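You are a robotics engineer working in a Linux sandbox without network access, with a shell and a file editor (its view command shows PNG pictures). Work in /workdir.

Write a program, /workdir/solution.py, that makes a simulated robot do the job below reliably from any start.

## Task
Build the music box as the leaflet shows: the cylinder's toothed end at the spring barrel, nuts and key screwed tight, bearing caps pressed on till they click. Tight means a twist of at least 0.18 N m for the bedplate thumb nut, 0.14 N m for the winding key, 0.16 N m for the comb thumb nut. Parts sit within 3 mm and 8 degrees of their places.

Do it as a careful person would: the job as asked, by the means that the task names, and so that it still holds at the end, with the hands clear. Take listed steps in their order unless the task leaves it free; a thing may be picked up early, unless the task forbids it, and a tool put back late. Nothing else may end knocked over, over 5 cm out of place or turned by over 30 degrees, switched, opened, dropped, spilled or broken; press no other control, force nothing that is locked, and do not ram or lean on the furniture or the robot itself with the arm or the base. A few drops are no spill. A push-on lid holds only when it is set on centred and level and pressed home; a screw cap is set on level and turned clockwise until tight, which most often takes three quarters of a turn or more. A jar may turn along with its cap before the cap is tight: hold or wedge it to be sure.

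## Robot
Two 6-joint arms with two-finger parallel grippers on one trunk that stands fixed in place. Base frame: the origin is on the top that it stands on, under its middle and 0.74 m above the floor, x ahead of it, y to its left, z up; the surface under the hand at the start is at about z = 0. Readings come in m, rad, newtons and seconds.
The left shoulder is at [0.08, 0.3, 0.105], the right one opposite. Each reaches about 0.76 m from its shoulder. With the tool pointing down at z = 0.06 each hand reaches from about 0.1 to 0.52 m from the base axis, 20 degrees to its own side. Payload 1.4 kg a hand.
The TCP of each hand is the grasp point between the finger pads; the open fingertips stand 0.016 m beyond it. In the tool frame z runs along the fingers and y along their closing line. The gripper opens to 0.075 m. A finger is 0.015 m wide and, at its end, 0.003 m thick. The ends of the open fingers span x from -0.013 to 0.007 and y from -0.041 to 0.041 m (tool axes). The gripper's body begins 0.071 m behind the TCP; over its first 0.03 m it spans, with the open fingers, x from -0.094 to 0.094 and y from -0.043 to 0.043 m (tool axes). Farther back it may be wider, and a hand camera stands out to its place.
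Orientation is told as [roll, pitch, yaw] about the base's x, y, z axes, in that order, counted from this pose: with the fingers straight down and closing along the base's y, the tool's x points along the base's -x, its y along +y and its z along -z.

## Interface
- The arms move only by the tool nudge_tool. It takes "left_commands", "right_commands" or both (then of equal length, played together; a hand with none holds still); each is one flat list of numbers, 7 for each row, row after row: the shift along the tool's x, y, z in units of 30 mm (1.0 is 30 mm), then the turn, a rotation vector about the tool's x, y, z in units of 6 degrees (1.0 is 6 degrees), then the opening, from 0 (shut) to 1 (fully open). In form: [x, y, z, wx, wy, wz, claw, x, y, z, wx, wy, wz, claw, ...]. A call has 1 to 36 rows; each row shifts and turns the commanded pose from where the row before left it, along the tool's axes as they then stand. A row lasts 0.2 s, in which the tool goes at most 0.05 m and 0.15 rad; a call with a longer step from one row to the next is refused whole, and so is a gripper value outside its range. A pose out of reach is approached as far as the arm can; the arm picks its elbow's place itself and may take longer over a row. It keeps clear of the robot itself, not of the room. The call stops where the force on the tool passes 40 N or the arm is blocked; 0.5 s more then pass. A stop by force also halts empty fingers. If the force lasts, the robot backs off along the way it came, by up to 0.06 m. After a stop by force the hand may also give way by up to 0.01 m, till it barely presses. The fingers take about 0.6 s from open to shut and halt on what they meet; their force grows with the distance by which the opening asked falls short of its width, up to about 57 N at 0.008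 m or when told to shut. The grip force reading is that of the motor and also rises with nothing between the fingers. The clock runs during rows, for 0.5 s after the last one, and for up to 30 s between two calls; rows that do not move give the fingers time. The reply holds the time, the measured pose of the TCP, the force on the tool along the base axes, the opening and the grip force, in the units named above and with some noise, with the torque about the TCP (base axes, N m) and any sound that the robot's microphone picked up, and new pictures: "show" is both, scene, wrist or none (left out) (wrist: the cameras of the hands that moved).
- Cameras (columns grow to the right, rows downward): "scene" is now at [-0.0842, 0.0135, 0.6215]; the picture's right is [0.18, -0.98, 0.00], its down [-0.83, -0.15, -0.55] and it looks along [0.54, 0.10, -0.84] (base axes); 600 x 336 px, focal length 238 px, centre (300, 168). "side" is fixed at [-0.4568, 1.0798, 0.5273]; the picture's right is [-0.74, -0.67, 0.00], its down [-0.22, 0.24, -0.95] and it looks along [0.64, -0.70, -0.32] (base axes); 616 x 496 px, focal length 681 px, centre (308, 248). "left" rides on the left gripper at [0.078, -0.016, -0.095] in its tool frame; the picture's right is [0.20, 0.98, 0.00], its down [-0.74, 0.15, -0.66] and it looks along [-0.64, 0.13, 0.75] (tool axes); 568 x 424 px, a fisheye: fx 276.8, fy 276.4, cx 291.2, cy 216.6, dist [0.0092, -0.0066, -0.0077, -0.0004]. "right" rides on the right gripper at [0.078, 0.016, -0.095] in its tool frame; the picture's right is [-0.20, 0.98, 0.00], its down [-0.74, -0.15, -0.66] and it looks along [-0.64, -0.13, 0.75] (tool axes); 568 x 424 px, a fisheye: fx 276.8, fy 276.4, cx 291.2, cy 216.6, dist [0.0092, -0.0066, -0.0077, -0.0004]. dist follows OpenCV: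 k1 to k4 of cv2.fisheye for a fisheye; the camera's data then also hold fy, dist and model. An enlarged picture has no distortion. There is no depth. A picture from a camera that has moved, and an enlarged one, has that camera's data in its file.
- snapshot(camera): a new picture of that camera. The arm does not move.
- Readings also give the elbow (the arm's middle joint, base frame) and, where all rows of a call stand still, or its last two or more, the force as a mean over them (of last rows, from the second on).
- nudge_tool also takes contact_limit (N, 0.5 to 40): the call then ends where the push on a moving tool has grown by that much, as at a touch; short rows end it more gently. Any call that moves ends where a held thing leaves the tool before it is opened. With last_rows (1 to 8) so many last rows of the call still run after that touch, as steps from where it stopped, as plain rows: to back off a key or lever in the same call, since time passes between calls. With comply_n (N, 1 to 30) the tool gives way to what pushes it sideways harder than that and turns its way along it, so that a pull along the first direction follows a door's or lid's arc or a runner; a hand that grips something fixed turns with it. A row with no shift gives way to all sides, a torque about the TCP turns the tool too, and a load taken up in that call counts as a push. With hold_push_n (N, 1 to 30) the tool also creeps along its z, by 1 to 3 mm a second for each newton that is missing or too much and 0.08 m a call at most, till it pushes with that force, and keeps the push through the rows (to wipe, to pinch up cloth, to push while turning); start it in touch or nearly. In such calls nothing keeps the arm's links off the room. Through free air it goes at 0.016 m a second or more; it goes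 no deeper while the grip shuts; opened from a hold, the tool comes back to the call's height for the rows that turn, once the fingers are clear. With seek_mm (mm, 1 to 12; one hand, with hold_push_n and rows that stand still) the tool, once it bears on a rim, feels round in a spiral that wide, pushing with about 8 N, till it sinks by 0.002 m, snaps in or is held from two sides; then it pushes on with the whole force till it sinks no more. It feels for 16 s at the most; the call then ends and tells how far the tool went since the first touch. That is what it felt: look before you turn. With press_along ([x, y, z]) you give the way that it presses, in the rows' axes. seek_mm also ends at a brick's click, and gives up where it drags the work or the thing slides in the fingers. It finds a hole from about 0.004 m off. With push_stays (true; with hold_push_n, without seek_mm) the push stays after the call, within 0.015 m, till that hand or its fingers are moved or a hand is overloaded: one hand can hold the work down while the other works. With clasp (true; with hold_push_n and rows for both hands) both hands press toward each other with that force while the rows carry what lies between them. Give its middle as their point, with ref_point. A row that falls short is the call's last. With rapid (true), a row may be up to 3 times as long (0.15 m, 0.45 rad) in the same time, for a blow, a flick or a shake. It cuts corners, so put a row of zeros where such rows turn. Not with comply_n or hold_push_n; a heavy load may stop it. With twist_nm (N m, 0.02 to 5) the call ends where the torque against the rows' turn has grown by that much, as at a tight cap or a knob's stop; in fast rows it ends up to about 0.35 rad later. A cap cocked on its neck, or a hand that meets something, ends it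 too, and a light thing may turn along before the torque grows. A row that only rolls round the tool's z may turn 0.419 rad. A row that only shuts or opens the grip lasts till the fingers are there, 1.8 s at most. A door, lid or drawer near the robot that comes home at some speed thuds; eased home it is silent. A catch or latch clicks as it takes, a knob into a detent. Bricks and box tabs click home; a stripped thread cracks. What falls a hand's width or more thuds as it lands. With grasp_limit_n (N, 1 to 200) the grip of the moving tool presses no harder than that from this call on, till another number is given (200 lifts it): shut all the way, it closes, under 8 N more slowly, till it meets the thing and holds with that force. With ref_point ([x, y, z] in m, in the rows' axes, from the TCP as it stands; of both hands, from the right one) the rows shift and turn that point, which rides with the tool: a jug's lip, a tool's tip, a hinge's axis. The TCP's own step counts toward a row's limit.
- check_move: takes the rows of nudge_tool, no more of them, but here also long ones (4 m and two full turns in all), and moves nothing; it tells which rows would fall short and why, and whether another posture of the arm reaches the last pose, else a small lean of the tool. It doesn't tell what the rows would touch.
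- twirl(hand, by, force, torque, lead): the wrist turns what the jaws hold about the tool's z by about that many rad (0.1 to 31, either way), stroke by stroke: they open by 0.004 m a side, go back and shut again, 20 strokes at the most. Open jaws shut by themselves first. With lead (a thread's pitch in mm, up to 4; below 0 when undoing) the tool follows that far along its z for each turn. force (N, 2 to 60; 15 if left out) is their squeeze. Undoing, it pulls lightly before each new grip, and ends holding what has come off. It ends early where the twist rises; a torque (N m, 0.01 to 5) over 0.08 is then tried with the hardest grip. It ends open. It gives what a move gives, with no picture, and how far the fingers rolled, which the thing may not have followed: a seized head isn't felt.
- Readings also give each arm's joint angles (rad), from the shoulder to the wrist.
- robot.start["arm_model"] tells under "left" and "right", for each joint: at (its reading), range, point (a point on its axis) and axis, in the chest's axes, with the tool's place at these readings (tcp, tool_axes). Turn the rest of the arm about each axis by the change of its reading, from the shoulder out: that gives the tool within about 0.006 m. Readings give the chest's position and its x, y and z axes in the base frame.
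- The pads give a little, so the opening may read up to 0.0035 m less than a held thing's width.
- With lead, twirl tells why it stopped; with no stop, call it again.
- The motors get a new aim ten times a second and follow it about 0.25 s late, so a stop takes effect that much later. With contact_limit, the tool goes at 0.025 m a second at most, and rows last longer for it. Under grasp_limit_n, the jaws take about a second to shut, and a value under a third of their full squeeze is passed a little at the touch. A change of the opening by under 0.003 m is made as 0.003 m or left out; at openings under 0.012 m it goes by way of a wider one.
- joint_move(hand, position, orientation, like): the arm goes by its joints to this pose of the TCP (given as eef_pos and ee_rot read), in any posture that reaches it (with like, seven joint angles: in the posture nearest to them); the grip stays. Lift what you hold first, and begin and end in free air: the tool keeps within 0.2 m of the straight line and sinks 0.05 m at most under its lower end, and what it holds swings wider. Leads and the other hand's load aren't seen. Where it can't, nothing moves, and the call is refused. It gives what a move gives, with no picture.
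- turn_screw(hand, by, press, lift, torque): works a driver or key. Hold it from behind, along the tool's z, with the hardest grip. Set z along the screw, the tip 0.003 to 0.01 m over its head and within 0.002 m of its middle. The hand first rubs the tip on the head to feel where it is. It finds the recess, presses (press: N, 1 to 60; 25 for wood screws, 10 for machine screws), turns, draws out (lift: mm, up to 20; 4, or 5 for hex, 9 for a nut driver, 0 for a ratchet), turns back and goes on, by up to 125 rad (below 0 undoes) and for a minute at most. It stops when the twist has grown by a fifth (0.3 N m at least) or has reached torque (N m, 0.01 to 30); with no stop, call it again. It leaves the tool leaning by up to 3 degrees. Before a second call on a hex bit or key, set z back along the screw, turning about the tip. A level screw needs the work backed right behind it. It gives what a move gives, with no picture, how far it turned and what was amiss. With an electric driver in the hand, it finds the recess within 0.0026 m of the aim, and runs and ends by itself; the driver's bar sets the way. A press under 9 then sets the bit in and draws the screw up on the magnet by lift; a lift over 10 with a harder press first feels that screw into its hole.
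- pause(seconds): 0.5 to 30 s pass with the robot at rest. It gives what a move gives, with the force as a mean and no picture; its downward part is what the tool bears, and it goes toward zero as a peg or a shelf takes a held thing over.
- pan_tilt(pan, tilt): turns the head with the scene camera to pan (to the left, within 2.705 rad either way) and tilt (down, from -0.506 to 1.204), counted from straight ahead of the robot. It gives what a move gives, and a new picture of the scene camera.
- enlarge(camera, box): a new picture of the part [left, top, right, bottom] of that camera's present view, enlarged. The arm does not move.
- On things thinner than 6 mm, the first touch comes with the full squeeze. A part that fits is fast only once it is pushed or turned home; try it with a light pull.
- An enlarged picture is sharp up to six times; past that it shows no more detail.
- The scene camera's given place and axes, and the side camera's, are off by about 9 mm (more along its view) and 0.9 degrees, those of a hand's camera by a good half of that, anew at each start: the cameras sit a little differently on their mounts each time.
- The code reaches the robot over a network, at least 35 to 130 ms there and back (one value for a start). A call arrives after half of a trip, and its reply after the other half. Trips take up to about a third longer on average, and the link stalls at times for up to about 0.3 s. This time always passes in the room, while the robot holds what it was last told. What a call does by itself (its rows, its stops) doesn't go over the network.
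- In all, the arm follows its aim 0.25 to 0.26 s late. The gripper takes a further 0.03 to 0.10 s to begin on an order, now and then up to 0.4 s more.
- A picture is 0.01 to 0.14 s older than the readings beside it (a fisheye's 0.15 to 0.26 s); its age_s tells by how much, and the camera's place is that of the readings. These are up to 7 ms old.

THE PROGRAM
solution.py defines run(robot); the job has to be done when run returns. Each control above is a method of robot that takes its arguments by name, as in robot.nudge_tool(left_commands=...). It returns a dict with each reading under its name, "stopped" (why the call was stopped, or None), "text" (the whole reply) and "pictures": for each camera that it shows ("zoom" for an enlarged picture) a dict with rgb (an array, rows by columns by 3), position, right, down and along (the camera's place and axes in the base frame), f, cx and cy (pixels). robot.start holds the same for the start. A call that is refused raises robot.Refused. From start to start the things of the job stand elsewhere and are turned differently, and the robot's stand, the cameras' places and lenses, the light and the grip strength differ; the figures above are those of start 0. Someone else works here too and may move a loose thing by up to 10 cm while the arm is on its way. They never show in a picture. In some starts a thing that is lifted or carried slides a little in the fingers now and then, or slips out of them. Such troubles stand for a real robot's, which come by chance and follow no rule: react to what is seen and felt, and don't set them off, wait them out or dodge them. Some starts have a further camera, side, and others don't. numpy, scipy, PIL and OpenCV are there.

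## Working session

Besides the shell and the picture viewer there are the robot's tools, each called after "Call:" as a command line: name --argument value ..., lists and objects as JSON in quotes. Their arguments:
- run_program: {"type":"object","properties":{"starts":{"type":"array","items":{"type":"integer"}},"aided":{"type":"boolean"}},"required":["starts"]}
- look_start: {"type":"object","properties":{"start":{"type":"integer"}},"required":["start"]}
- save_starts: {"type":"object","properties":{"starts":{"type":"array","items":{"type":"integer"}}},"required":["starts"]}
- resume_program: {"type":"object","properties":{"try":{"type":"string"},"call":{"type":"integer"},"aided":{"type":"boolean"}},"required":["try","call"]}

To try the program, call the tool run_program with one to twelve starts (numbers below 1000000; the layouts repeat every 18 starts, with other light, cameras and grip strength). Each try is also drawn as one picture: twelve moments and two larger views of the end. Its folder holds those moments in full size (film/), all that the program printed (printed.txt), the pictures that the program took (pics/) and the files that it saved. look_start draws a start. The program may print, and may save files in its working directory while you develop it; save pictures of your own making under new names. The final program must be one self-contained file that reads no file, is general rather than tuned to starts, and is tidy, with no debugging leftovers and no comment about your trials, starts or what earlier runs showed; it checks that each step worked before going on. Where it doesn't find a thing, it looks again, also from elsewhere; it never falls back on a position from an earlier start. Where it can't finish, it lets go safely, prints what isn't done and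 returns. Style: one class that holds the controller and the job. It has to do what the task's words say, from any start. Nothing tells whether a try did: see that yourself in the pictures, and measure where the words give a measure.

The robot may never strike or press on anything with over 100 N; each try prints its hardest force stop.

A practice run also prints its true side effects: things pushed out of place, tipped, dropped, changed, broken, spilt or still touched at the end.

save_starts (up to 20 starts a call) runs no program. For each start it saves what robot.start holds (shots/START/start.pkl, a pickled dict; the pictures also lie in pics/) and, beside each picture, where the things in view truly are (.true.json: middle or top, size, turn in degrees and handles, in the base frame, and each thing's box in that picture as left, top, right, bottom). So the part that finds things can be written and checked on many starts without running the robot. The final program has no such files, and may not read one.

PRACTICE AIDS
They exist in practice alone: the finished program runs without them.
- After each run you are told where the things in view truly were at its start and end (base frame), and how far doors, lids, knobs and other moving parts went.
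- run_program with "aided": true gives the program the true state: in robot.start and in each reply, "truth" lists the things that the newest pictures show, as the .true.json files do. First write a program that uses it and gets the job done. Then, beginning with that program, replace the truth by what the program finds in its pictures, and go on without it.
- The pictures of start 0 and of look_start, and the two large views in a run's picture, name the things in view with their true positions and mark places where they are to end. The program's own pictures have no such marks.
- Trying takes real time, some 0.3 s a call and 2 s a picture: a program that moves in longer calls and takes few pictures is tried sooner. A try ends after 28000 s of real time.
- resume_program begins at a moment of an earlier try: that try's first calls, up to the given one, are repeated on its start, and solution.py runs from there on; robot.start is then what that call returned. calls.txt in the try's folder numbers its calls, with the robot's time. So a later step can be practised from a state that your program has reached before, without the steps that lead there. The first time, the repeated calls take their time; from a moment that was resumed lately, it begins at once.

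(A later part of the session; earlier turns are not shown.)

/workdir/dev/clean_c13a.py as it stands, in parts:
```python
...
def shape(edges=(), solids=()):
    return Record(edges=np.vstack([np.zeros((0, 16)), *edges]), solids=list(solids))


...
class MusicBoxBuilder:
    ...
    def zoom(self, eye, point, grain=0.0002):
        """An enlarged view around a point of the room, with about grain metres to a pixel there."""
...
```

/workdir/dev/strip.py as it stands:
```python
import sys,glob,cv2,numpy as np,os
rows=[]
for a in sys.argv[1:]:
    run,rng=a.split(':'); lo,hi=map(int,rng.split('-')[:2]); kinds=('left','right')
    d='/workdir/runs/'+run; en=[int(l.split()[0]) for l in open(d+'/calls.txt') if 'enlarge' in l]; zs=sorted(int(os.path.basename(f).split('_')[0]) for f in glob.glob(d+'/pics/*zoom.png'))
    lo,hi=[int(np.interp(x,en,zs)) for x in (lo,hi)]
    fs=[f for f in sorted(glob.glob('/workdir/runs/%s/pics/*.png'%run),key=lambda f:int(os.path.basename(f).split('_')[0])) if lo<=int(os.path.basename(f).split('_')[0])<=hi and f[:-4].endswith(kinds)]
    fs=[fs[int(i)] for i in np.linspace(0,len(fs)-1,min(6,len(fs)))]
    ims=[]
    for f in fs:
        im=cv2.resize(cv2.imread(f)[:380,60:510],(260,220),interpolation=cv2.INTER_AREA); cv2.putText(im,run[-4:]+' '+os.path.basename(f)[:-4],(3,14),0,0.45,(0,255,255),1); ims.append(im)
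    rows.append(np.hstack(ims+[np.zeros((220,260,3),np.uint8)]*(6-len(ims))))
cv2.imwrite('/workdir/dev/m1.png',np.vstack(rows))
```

View /workdir/dev/m1.png

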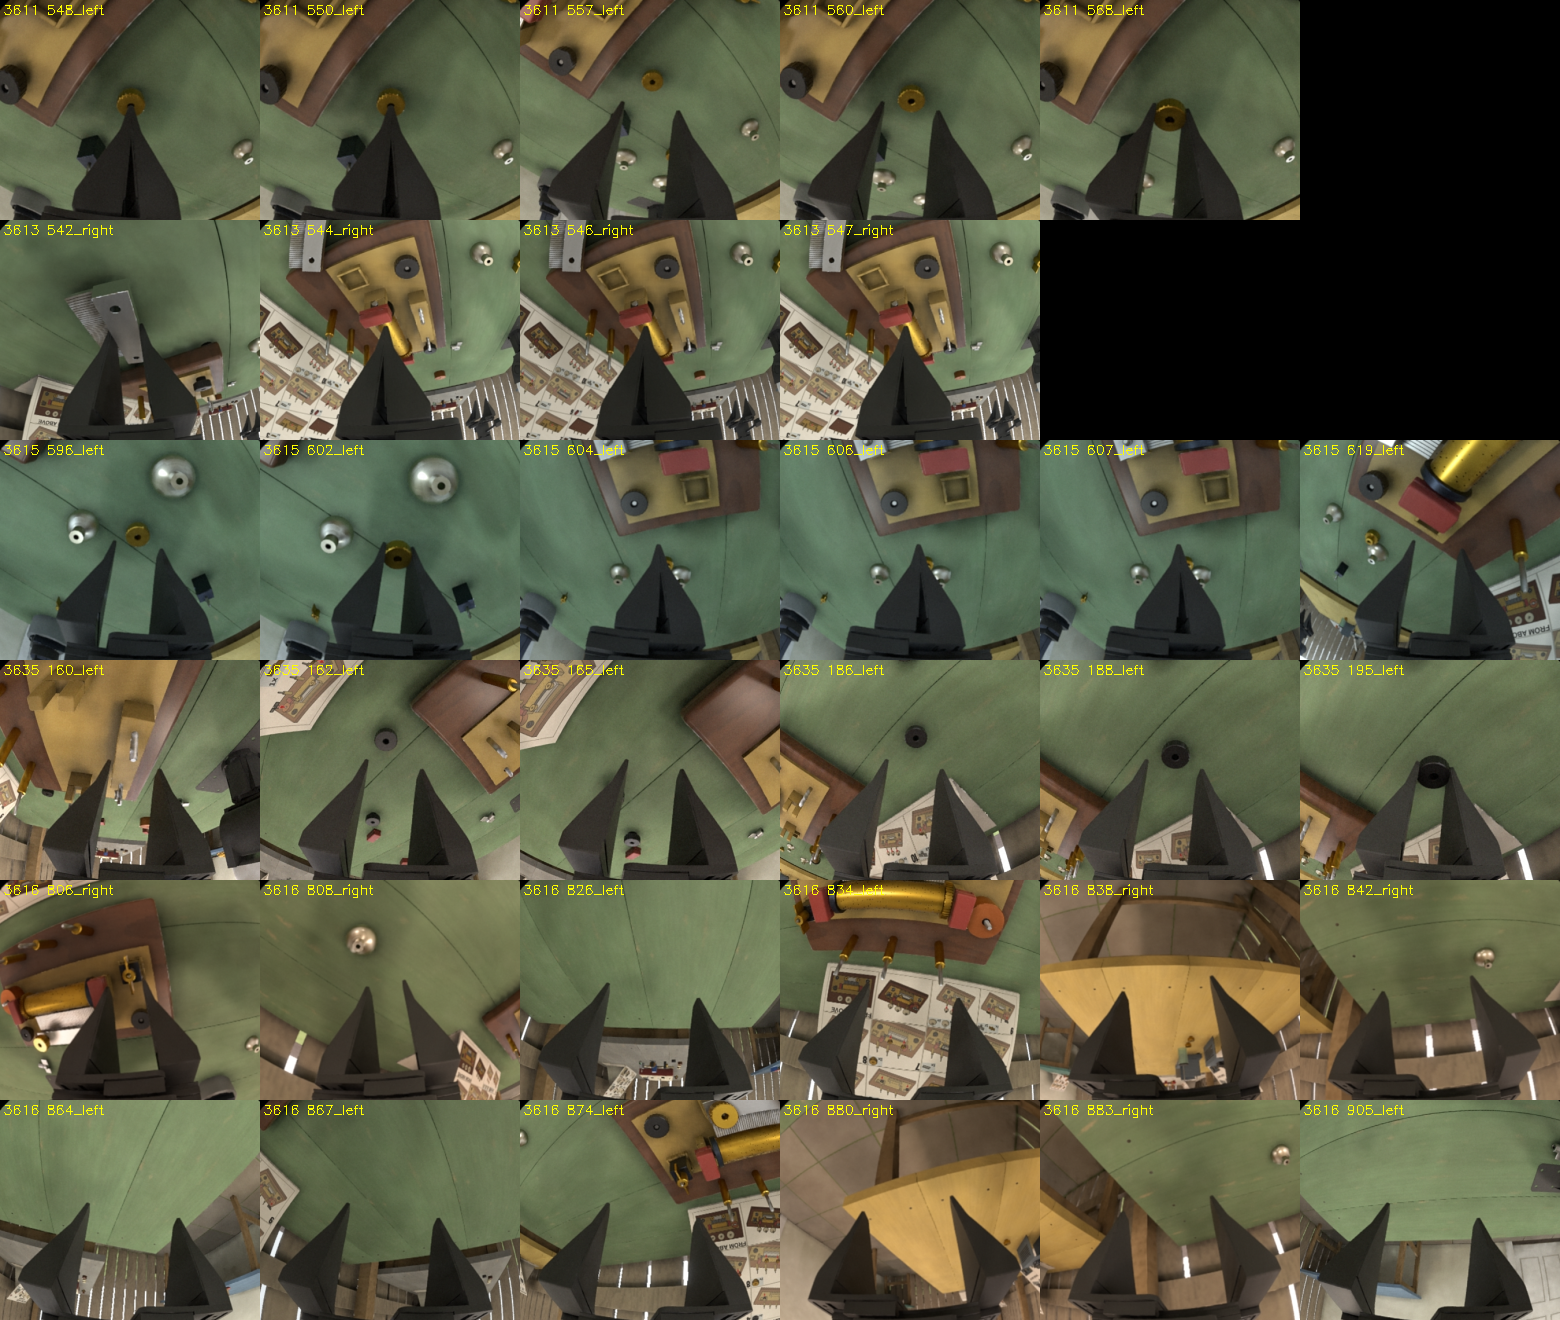

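```bash
cd /workdir; python3 - <<'E'
import glob,os,numpy as np
d='/workdir/runs/052_start3615'
L=[l.split() for l in open(d+'/calls.txt')]
en=[int(l[0]) for l in L if l[3]=='enlarge']; zs=sorted(int(os.path.basename(f).split('_')[0]) for f in glob.glob(d+'/pics/*zoom.png'))
P=sorted((int(os.path.basename(f).split('_')[0]),os.path.basename(f).split('_')[1][0]) for f in glob.glob(d+'/pics/*.png') if 'zoom' not in f)
for l in L:
    if l[3]=='joint_move':
        n=np.interp(int(l[0]),en,zs); print(l[0],l[1],[p for p in P if p[0]<n][-1:],[p for p in P if p[0]>=n][:1],end='; ')
E
```

```text
1 1.0 [(10, 's')] [(24, 's')]; 3 2.9 [(10, 's')] [(24, 's')]; 5 4.8 [(10, 's')] [(24, 's')]; 7 8.4 [(10, 's')] [(24, 's')]; 24 27.9 [(24, 's')] [(28, 'l')]; 85 68.9 [(91, 'l')] [(95, 'r')]; 102 97.8 [(111, 'r')] [(116, 'l')]; 179 212.8 [(187, 'l')] [(205, 'l')]; 202 262.6 [(220, 'l')] [(232, 'l')]; 214 298.6 [(239, 'l')] [(251, 'l')]; 249 348.4 [(276, 'l')] [(292, 'l')]; 290 449.7 [(323, 'l')] [(334, 'l')]; 396 587.4 [(428, 'l')] [(442, 'l')]; 511 793.2 [(555, 'l')] [(566, 'l')]; 519 805.9 [(566, 'l')] [(569, 'r')]; 543 840.4 [(589, 'r')] [(594, 'l')]; 555 859.8 [(604, 'l')] [(606, 'l')]; 709 1120.1 [(759, 'l')] [(769, 'l')]; 910 1407.6 [(964, 'l')] [(975, 'l')]; 
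```

```bash
cd /workdir; python3 dev/strip.py 052_start3615:380-410; cp dev/m1.png dev/m2.png; cat > dev/ends.py <<'E'
import sys,glob,cv2,numpy as np,os,json
# side-on close views of the four nuts of each finished box, from the last wrist pictures
def pics(d): return sorted([f for f in glob.glob(d+'/pics/*.png') if f[:-4].endswith(('left','right'))],key=lambda f:int(os.path.basename(f).split('_')[0]))
ims=[]
for d in sorted(glob.glob('/workdir/runs/%s_start*'%sys.argv[1])):
    f=pics(d)[-1]; im=cv2.imread(f)[:300,90:490].copy(); cv2.putText(im,d[-4:],(3,14),0,0.5,(0,255,255),1); ims.append(im)
im=np.vstack([np.hstack(ims[i:i+4]) for i in range(0,len(ims),4)]); m=cv2.imread('/workdir/dev/m2.png'); m=np.hstack([m,np.zeros((m.shape[0],im.shape[1]-m.shape[1],3),np.uint8)])
cv2.imwrite('/workdir/dev/m1.png',np.vstack([im,m]))
E
python3 dev/ends.py 052
```

```text
(no output)
```

View /workdir/dev/m1.png

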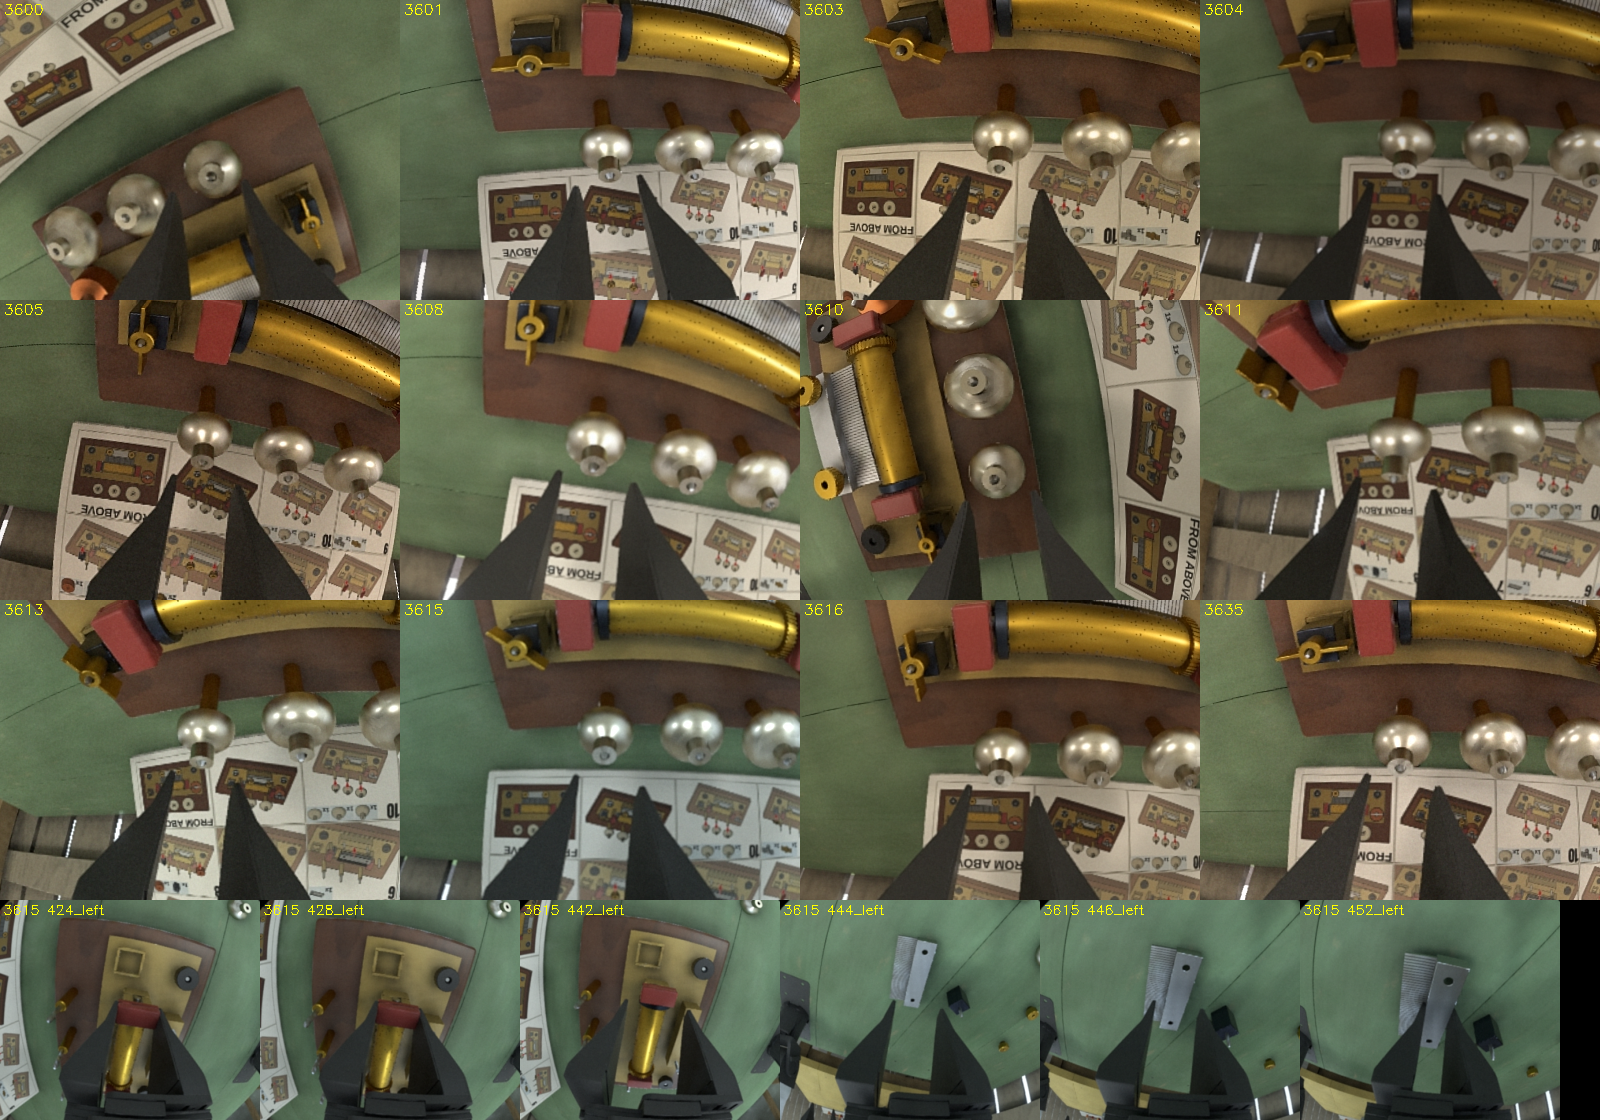

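```bash
cd /workdir; cat > dev/zs.py <<'E'
import sys,glob,cv2,numpy as np,os
rows=[]
for a in sys.argv[1:]:
    run,rng=a.split(':'); lo,hi=map(int,rng.split('-'))
    fs=[f for f in sorted(glob.glob('/workdir/runs/%s/pics/*zoom.png'%run),key=lambda f:int(os.path.basename(f).split('_')[0])) if lo<=int(os.path.basename(f).split('_')[0])<=hi]
    ims=[]
    for f in [fs[int(i)] for i in np.linspace(0,len(fs)-1,6)]:
        im=cv2.imread(f); h,w=im.shape[:2]; im=cv2.resize(im[h//6:-h//6,w//6:-w//6],(200,200),interpolation=cv2.INTER_AREA); cv2.putText(im,run[-4:]+' '+os.path.basename(f)[:-9],(3,14),0,0.45,(0,255,255),1); ims.append(im)
    rows.append(np.hstack(ims))
cv2.imwrite('/workdir/dev/m1.png',np.vstack(rows))
E
python3 dev/zs.py 052_start3611:560-600 052_start3615:619-730; cmp solution.py dev/clean_c13a.py && echo same
```

```text
same
```

View /workdir/dev/m1.png

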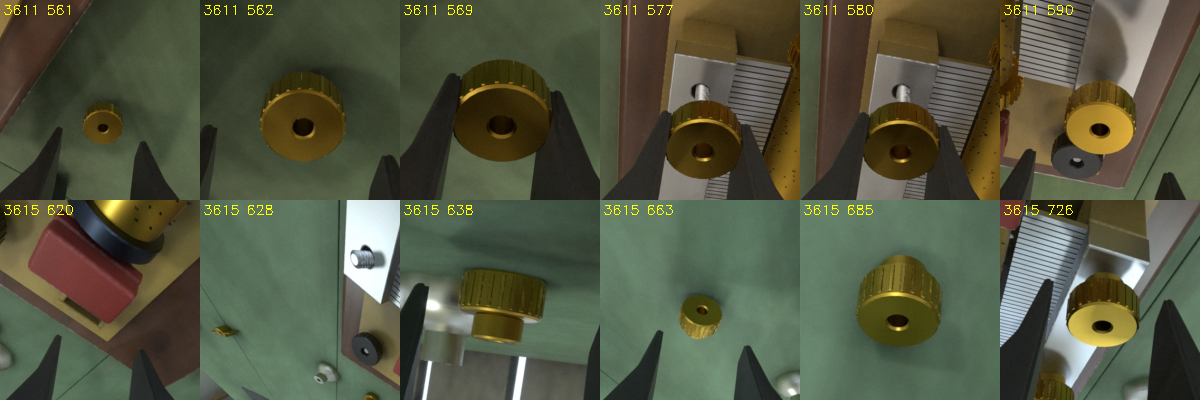

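Call:
run_program --starts '[3602,3606,3607,3609,3612,3614]'

```text
start 3602: the program ran to its end; ended at 1432 s after 1039 calls; force stops 0; side effects: none; picture: runs/053_start3602/film.png
truly, at the start (base frame, m): bedplate middle [0.466, 0.588, 0.026], turned -89.0 degrees; spring barrel middle [0.36, 0.69, 0.012], turned 152.0 degrees; pinned cylinder middle [0.538, -0.002, 0.018], turned -99.0 degrees; steel comb middle [0.231, 0.108, 0.006], turned 84.0 degrees; governor middle [0.42, -0.018, 0.024], turned -27.0 degrees; governor fan middle [0.274, -0.048, 0.007], turned 111.0 degrees; large bell middle [0.436, -0.137, 0.013], turned 30.0 degrees; middle bell middle [0.125, -0.037, 0.013], turned 169.0 degrees; small bell middle [0.629, -0.151, 0.013], turned -136.0 degrees; bedplate thumb nut middle [0.26, 0.46, 0.009], turned 62.0 degrees; bedplate thumb nut middle [0.32, 0.464, 0.009], turned -122.0 degrees; winding key middle [0.233, 0.554, 0.007], turned 4.0 degrees; bearing cap middle [0.314, 0.528, 0.008], turned -3.0 degrees; bearing cap middle [0.229, 0.716, 0.008], turned 23.0 degrees; comb thumb nut middle [0.476, 0.085, 0.009], turned 112.0 degrees; comb thumb nut middle [0.346, -0.231, 0.009], turned 65.0 degrees
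truly, at the end (base frame, m): bedplate middle [0.375, 0.28, 0.055], turned -90.0 degrees; spring barrel middle [0.402, 0.38, 0.046], turned 108.0 degrees; pinned cylinder middle [0.388, 0.28, 0.058], turned -90.0 degrees; steel comb middle [0.348, 0.28, 0.063], turned -90.0 degrees; governor middle [0.401, 0.179, 0.058], turned -90.0 degrees; governor fan middle [0.401, 0.179, 0.071], turned -179.0 degrees; large bell middle [0.462, 0.342, 0.088], turned 81.0 degrees; middle bell middle [0.462, 0.28, 0.088], turned -107.0 degrees; small bell middle [0.462, 0.223, 0.088], turned -83.0 degrees; bedplate thumb nut middle [0.338, 0.18, 0.043], turned -6.0 degrees; bedplate thumb nut middle [0.337, 0.38, 0.043], turned -162.0 degrees; winding key middle [0.402, 0.381, 0.073], turned 60.0 degrees; bearing cap middle [0.388, 0.346, 0.076], turned -91.0 degrees; bearing cap middle [0.388, 0.214, 0.076], turned -89.0 degrees; comb thumb nut middle [0.338, 0.317, 0.078], turned 126.0 degrees; comb thumb nut middle [0.338, 0.243, 0.078], turned -59.0 degrees
The music box is built.

start 3606: the program ran to its end; ended at 1484 s after 962 calls; force stops 0; side effects: none; picture: runs/053_start3606/film.png
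truly, at the start (base frame, m): bedplate middle [0.47, 0.535, 0.026], turned -90.0 degrees; spring barrel middle [0.317, 0.634, 0.012], turned -50.0 degrees; pinned cylinder middle [0.608, -0.061, 0.018], turned -69.0 degrees; steel comb middle [0.424, -0.004, 0.006], turned -18.0 degrees; governor middle [0.316, -0.022, 0.024], turned 91.0 degrees; governor fan middle [0.192, -0.092, 0.007], turned 59.0 degrees; large bell middle [0.219, 0.241, 0.013], turned -134.0 degrees; middle bell middle [0.173, 0.004, 0.013], turned -90.0 degrees; small bell middle [0.303, -0.07, 0.013], turned 169.0 degrees; bedplate thumb nut middle [0.253, 0.321, 0.009], turned -105.0 degrees; bedplate thumb nut middle [0.368, 0.497, 0.009], turned -71.0 degrees; winding key middle [0.231, 0.393, 0.007], turned -141.0 degrees; bearing cap middle [0.195, 0.53, 0.008], turned -150.0 degrees; bearing cap middle [0.269, 0.704, 0.008], turned -111.0 degrees; comb thumb nut middle [0.392, -0.127, 0.009], turned 7.0 degrees; comb thumb nut middle [0.506, -0.164, 0.009], turned -114.0 degrees
truly, at the end (base frame, m): bedplate middle [0.375, 0.23, 0.055], turned -90.0 degrees; spring barrel middle [0.403, 0.33, 0.046], turned 107.0 degrees; pinned cylinder middle [0.388, 0.229, 0.058], turned -91.0 degrees; steel comb middle [0.348, 0.231, 0.063], turned -90.0 degrees; governor middle [0.401, 0.129, 0.058], turned 0.0 degrees; governor fan middle [0.401, 0.129, 0.071], turned 91.0 degrees; large bell middle [0.461, 0.292, 0.088], turned -161.0 degrees; middle bell middle [0.461, 0.23, 0.088], turned -32.0 degrees; small bell middle [0.461, 0.174, 0.088], turned -160.0 degrees; bedplate thumb nut middle [0.338, 0.33, 0.043], turned -85.0 degrees; bedplate thumb nut middle [0.337, 0.13, 0.043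], turned 5.0 degrees; winding key middle [0.403, 0.331, 0.073], turned 101.0 degrees; bearing cap middle [0.388, 0.164, 0.076], turned -89.0 degrees; bearing cap middle [0.389, 0.296, 0.076], turned 88.0 degrees; comb thumb nut middle [0.338, 0.267, 0.078], turned -49.0 degrees; comb thumb nut middle [0.338, 0.193, 0.078], turned -9.0 degrees
The music box is built.

start 3607: the program ran to its end; ended at 1533 s after 939 calls; force stops 0; side effects: none; picture: runs/053_start3607/film.png
truly, at the start (base frame, m): bedplate middle [0.602, 0.324, 0.026], turned -177.0 degrees; spring barrel middle [0.452, 0.454, 0.012], turned -5.0 degrees; pinned cylinder middle [0.57, -0.272, 0.018], turned 114.0 degrees; steel comb middle [0.209, 0.026, 0.006], turned 74.0 degrees; governor middle [0.439, -0.509, 0.024], turned -34.0 degrees; governor fan middle [0.327, -0.427, 0.007], turned 59.0 degrees; large bell middle [0.31, -0.225, 0.013], turned 105.0 degrees; middle bell middle [0.443, -0.247, 0.013], turned -140.0 degrees; small bell middle [0.353, -0.504, 0.013], turned -176.0 degrees; bedplate thumb nut middle [0.354, 0.229, 0.009], turned 62.0 degrees; bedplate thumb nut middle [0.279, 0.342, 0.009], turned -135.0 degrees; winding key middle [0.259, 0.202, 0.007], turned 27.0 degrees; bearing cap middle [0.364, 0.169, 0.008], turned 74.0 degrees; bearing cap middle [0.41, 0.268, 0.008], turned 24.0 degrees; comb thumb nut middle [0.396, -0.31, 0.009], turned -138.0 degrees; comb thumb nut middle [0.465, -0.408, 0.009], turned -44.0 degrees
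truly, at the end (base frame, m): bedplate middle [0.374, -0.019, 0.055], turned -90.0 degrees; spring barrel middle [0.4, 0.082, 0.046], turned 152.0 degrees; pinned cylinder middle [0.386, -0.019, 0.058], turned -90.0 degrees; steel comb middle [0.347, -0.02, 0.063], turned -90.0 degrees; governor middle [0.4, -0.12, 0.058], turned 0.0 degrees; governor fan middle [0.4, -0.12, 0.071], turned 105.0 degrees; large bell middle [0.462, 0.043, 0.088], turned 130.0 degrees; middle bell middle [0.462, -0.019, 0.088], turned -127.0 degrees; small bell middle [0.462, -0.076, 0.088], turned -122.0 degrees; bedplate thumb nut middle [0.337, 0.08, 0.043], turned -152.0 degrees; bedplate thumb nut middle [0.338, -0.12, 0.043], turned 87.0 degrees; winding key middle [0.401, 0.082, 0.073], turned 90.0 degrees; bearing cap middle [0.387, 0.047, 0.076], turned 90.0 degrees; bearing cap middle [0.387, -0.085, 0.076], turned -91.0 degrees; comb thumb nut middle [0.337, 0.018, 0.078], turned 116.0 degrees; comb thumb nut middle [0.337, -0.056, 0.078], turned 35.0 degrees
The music box is built.

start 3609: the program ran to its end; ended at 1498 s after 972 calls; force stops 0; side effects: none; picture: runs/053_start3609/film.png
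truly, at the start (base frame, m): bedplate middle [0.453, 0.291, 0.026], turned -87.0 degrees; spring barrel middle [0.331, 0.438, 0.012], turned 23.0 degrees; pinned cylinder middle [0.625, -0.335, 0.018], turned -161.0 degrees; steel comb middle [0.421, -0.263, 0.006], turned -76.0 degrees; governor middle [0.45, -0.42, 0.024], turned 179.0 degrees; governor fan middle [0.301, -0.241, 0.007], turned -153.0 degrees; large bell middle [0.517, -0.507, 0.013], turned 15.0 degrees; middle bell middle [0.237, -0.005, 0.013], turned 45.0 degrees; small bell middle [0.499, -0.288, 0.013], turned 23.0 degrees; bedplate thumb nut middle [0.332, 0.162, 0.009], turned -97.0 degrees; bedplate thumb nut middle [0.287, 0.294, 0.009], turned 112.0 degrees; winding key middle [0.156, 0.171, 0.007], turned 24.0 degrees; bearing cap middle [0.218, 0.184, 0.008], turned -119.0 degrees; bearing cap middle [0.232, 0.253, 0.008], turned 107.0 degrees; comb thumb nut middle [0.522, -0.368, 0.009], turned 66.0 degrees; comb thumb nut middle [0.319, -0.436, 0.009], turned 150.0 degrees
truly, at the end (base frame, m): bedplate middle [0.374, -0.019, 0.055], turned -90.0 degrees; spring barrel middle [0.4, 0.082, 0.046], turned -21.0 degrees; pinned cylinder middle [0.387, -0.018, 0.058], turned -90.0 degrees; steel comb middle [0.347, -0.02, 0.063], turned -90.0 degrees; governor middle [0.4, -0.119, 0.058], turned 0.0 degrees; governor fan middle [0.4, -0.119, 0.071], turned 105.0 degrees; large bell middle [0.461, 0.042, 0.088], turned 80.0 degrees; middle bell middle [0.462, -0.02, 0.088], turned 11.0 degrees; small bell middle [0.462, -0.075, 0.088], turned 51.0 degrees; bedplate thumb nut middle [0.337, 0.08, 0.043], turned -116.0 degrees; bedplate thumb nut middle [0.338, -0.12, 0.043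], turned -24.0 degrees; winding key middle [0.401, 0.082, 0.073], turned -106.0 degrees; bearing cap middle [0.387, 0.047, 0.076], turned -90.0 degrees; bearing cap middle [0.387, -0.085, 0.076], turned 90.0 degrees; comb thumb nut middle [0.337, -0.056, 0.078], turned 93.0 degrees; comb thumb nut middle [0.337, 0.018, 0.078], turned -140.0 degrees
The music box is built.

start 3612: the program ran to its end; ended at 1548 s after 978 calls; force stops 0; side effects: none; picture: runs/053_start3612/film.png
truly, at the start (base frame, m): bedplate middle [0.47, 0.585, 0.026], turned -90.0 degrees; spring barrel middle [0.306, 0.667, 0.012], turned -122.0 degrees; pinned cylinder middle [0.474, 0.009, 0.018], turned -97.0 degrees; steel comb middle [0.218, 0.134, 0.006], turned 92.0 degrees; governor middle [0.501, -0.152, 0.024], turned 85.0 degrees; governor fan middle [0.286, 0.01, 0.007], turned 177.0 degrees; large bell middle [0.392, 0.068, 0.013], turned -88.0 degrees; middle bell middle [0.167, -0.061, 0.013], turned -71.0 degrees; small bell middle [0.297, -0.055, 0.013], turned -171.0 degrees; bedplate thumb nut middle [0.366, 0.488, 0.009], turned 178.0 degrees; bedplate thumb nut middle [0.348, 0.543, 0.009], turned 144.0 degrees; winding key middle [0.193, 0.442, 0.007], turned -39.0 degrees; bearing cap middle [0.294, 0.538, 0.008], turned 37.0 degrees; bearing cap middle [0.205, 0.596, 0.008], turned -52.0 degrees; comb thumb nut middle [0.357, -0.155, 0.009], turned -10.0 degrees; comb thumb nut middle [0.394, -0.248, 0.009], turned -168.0 degrees
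truly, at the end (base frame, m): bedplate middle [0.375, 0.281, 0.055], turned -90.0 degrees; spring barrel middle [0.403, 0.382, 0.046], turned -174.0 degrees; pinned cylinder middle [0.389, 0.282, 0.058], turned -90.0 degrees; steel comb middle [0.348, 0.282, 0.063], turned -90.0 degrees; governor middle [0.402, 0.18, 0.058], turned 180.0 degrees; governor fan middle [0.401, 0.18, 0.071], turned 60.0 degrees; large bell middle [0.461, 0.342, 0.088], turned -56.0 degrees; middle bell middle [0.462, 0.279, 0.088], turned -10.0 degrees; small bell middle [0.461, 0.224, 0.088], turned -116.0 degrees; bedplate thumb nut middle [0.337, 0.38, 0.043], turned 147.0 degrees; bedplate thumb nut middle [0.337, 0.18, 0.043], turned -114.0 degrees; winding key middle [0.402, 0.382, 0.073], turned -75.0 degrees; bearing cap middle [0.388, 0.347, 0.076], turned -89.0 degrees; bearing cap middle [0.388, 0.215, 0.076], turned -88.0 degrees; comb thumb nut middle [0.338, 0.318, 0.078], turned 174.0 degrees; comb thumb nut middle [0.338, 0.244, 0.078], turned -93.0 degrees
The music box is built.

start 3614: the program ran to its end; ended at 1519 s after 973 calls; force stops 0; side effects: none; picture: runs/053_start3614/film.png
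truly, at the start (base frame, m): bedplate middle [0.57, 0.426, 0.026], turned -151.0 degrees; spring barrel middle [0.341, 0.424, 0.012], turned -116.0 degrees; pinned cylinder middle [0.484, -0.186, 0.018], turned 84.0 degrees; steel comb middle [0.175, -0.086, 0.006], turned -111.0 degrees; governor middle [0.264, -0.157, 0.024], turned -104.0 degrees; governor fan middle [0.456, -0.296, 0.007], turned -53.0 degrees; large bell middle [0.373, -0.423, 0.013], turned 84.0 degrees; middle bell middle [0.418, -0.237, 0.013], turned 97.0 degrees; small bell middle [0.51, -0.298, 0.013], turned 178.0 degrees; bedplate thumb nut middle [0.252, 0.246, 0.009], turned -4.0 degrees; bedplate thumb nut middle [0.487, 0.279, 0.009], turned -99.0 degrees; winding key middle [0.158, 0.288, 0.007], turned 160.0 degrees; bearing cap middle [0.231, 0.471, 0.008], turned 158.0 degrees; bearing cap middle [0.273, 0.487, 0.008], turned 177.0 degrees; comb thumb nut middle [0.545, -0.229, 0.009], turned -116.0 degrees; comb thumb nut middle [0.295, -0.279, 0.009], turned -50.0 degrees
truly, at the end (base frame, m): bedplate middle [0.375, 0.081, 0.055], turned -90.0 degrees; spring barrel middle [0.401, 0.182, 0.046], turned -145.0 degrees; pinned cylinder middle [0.388, 0.082, 0.058], turned -90.0 degrees; steel comb middle [0.348, 0.082, 0.063], turned -90.0 degrees; governor middle [0.401, -0.021, 0.058], turned 0.0 degrees; governor fan middle [0.401, -0.02, 0.071], turned -75.0 degrees; large bell middle [0.463, 0.142, 0.088], turned -156.0 degrees; middle bell middle [0.462, 0.08, 0.088], turned 134.0 degrees; small bell middle [0.462, 0.024, 0.088], turned -137.0 degrees; bedplate thumb nut middle [0.339, 0.18, 0.043], turned 19.0 degrees; bedplate thumb nut middle [0.338, -0.02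, 0.043], turned 0.0 degrees; winding key middle [0.402, 0.182, 0.073], turned 89.0 degrees; bearing cap middle [0.388, 0.015, 0.076], turned 89.0 degrees; bearing cap middle [0.388, 0.147, 0.076], turned 91.0 degrees; comb thumb nut middle [0.338, 0.044, 0.078], turned 132.0 degrees; comb thumb nut middle [0.338, 0.118, 0.078], turned -18.0 degrees
The music box is built.
```

```bash
cd /workdir; for d in runs/053_start*; do echo "$d snap: $(grep snapshot $d/calls.txt | awk '{printf "%s(%ds) ",$1,$2}') pan: $(grep pan_tilt $d/calls.txt | awk '$1>60{printf "%s ",$1}') | $(cat $d/printed.txt)"; done; for d in runs/052_start* runs/053_start*; do cmp -s solution.py $d/solution.py && echo -n "same " || echo -n "DIFF($d) "; done; echo; grep -n "open(\|pickle\|truth\|dev harness\|print(\|^class " solution.py; wc -l solution.py
```

```text
runs/053_start3602 snap:  pan: 745 748 763 766  | The music box is built.
runs/053_start3606 snap:  pan: 392 395  | The music box is built.
runs/053_start3607 snap:  pan:  | The music box is built.
runs/053_start3609 snap: 276(476s) 856(1363s)  pan: 292  | The music box is built.
runs/053_start3612 snap:  pan:  | The music box is built.
runs/053_start3614 snap:  pan:  | The music box is built.
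same same same same same same same same same same same same same same same same same same 
897:class MusicBoxBuilder:
2260:            print('Stopped:', reason)
2264:        print('Not done: ' + ', '.join(left) if left else 'The music box is built.')
2267:class Stuck(Exception):
2272 solution.py
```

```bash
cd /workdir && cmp solution.py dev/clean_c13a.py && echo same && python3 dev/strip.py 053_start3609:266-300 053_start3609:846-875 && cp dev/m1.png dev/m_3609.png && python3 dev/strip.py 053_start3602:735-775 053_start3606:380-405 && cp dev/m1.png dev/m_3602.png; cat dev/strip.py; ls -d */053* 2>/dev/null
```

```text
same
import sys,glob,cv2,numpy as np,os
rows=[]
for a in sys.argv[1:]:
    run,rng=a.split(':'); lo,hi=map(int,rng.split('-')[:2]); kinds=('left','right')
    d='/workdir/runs/'+run; en=[int(l.split()[0]) for l in open(d+'/calls.txt') if 'enlarge' in l]; zs=sorted(int(os.path.basename(f).split('_')[0]) for f in glob.glob(d+'/pics/*zoom.png'))
    lo,hi=[int(np.interp(x,en,zs)) for x in (lo,hi)]
    fs=[f for f in sorted(glob.glob('/workdir/runs/%s/pics/*.png'%run),key=lambda f:int(os.path.basename(f).split('_')[0])) if lo<=int(os.path.basename(f).split('_')[0])<=hi and f[:-4].endswith(kinds)]
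    fs=[fs[int(i)] for i in np.linspace(0,len(fs)-1,min(6,len(fs)))]
    ims=[]
    for f in fs:
        im=cv2.resize(cv2.imread(f)[:380,60:510],(260,220),interpolation=cv2.INTER_AREA); cv2.putText(im,run[-4:]+' '+os.path.basename(f)[:-4],(3,14),0,0.45,(0,255,255),1); ims.append(im)
    rows.append(np.hstack(ims+[np.zeros((220,260,3),np.uint8)]*(6-len(ims))))
cv2.imwrite('/workdir/dev/m1.png',np.vstack(rows))
runs/053_start3602
runs/053_start3606
runs/053_start3607
runs/053_start3609
runs/053_start3612
runs/053_start3614
```

View /workdir/dev/m_3609.png

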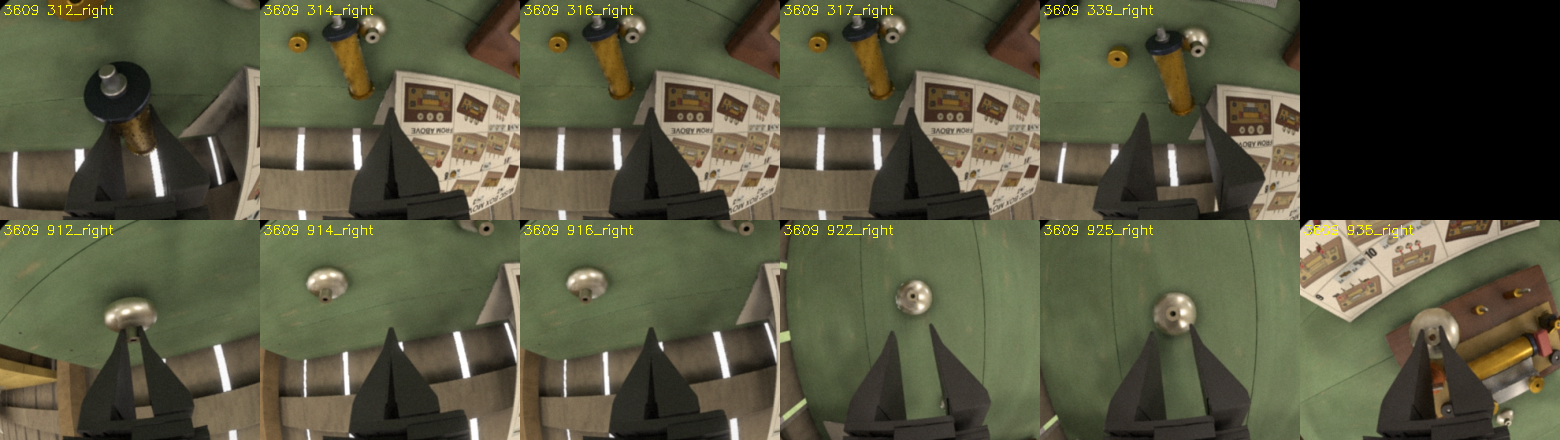

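View /workdir/dev/m_3602.png

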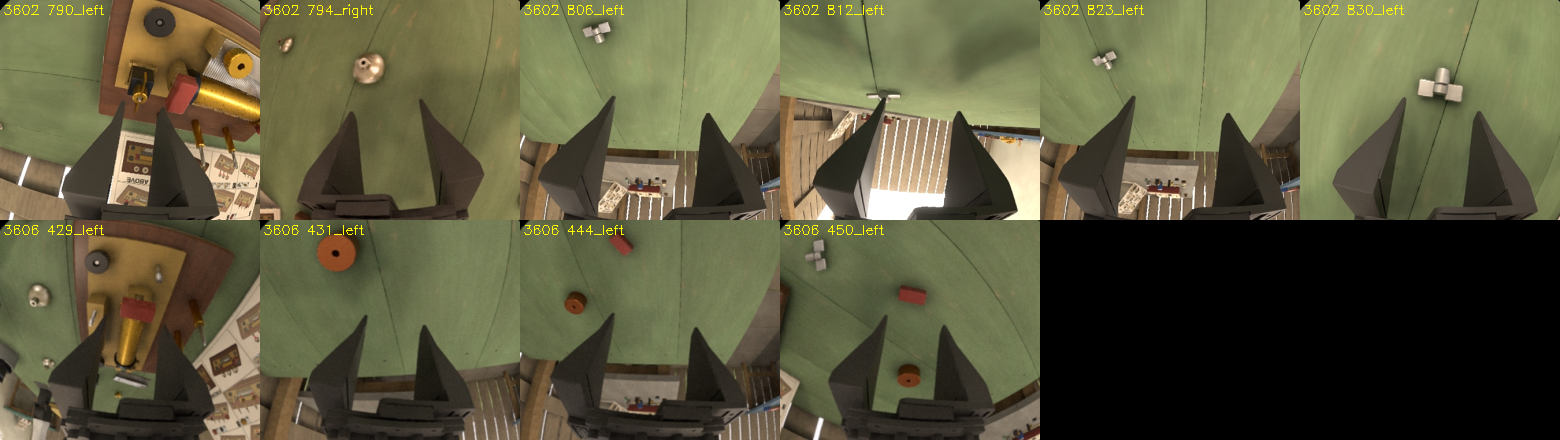

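```bash
cd /workdir/runs && for d in 053_*; do echo "== $d"; cat $d/printed.txt | cut -c1-200 | tail -8; done; sed -n '268,296p;850,872p' 053_start3609/calls.txt | cut -c1-150
```

```text
== 053_start3602
The music box is built.
== 053_start3606
The music box is built.
== 053_start3607
The music box is built.
== 053_start3609
The music box is built.
== 053_start3612
The music box is built.
== 053_start3614
The music box is built.
268 465.5 s nudge_tool
269 466.7 s nudge_tool
270 467.9 s nudge_tool
271 469.0 s nudge_tool
272 470.8 s nudge_tool
273 470.8 s enlarge
274 475.9 s nudge_tool
275 476.6 s joint_move
276 476.7 s snapshot
277 477.9 s nudge_tool
278 478.2 s enlarge
279 478.3 s enlarge
280 479.0 s enlarge
281 479.1 s enlarge
282 479.3 s enlarge
283 479.4 s enlarge
284 479.6 s enlarge
285 479.7 s enlarge
286 479.9 s enlarge
287 480.4 s enlarge
288 481.0 s enlarge
289 481.1 s enlarge
290 481.2 s enlarge
291 485.3 s nudge_tool
292 487.0 s pan_tilt
293 487.1 s enlarge
294 489.0 s enlarge
295 489.5 s enlarge
296 490.0 s enlarge
850 1356.1 s nudge_tool
851 1357.2 s nudge_tool
852 1359.4 s nudge_tool
853 1359.5 s enlarge
854 1362.4 s nudge_tool
855 1363.2 s joint_move
856 1363.2 s snapshot
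857 1364.4 s nudge_tool
858 1364.6 s enlarge
859 1364.9 s enlarge
860 1365.3 s enlarge
861 1365.5 s enlarge
862 1370.2 s nudge_tool
863 1370.2 s enlarge
864 1370.8 s enlarge
865 1372.8 s nudge_tool
866 1372.8 s enlarge
867 1373.3 s enlarge
868 1374.4 s nudge_tool
869 1375.5 s nudge_tool
870 1376.3 s nudge_tool
871 1377.3 s nudge_tool
872 1378.5 s nudge_tool
```

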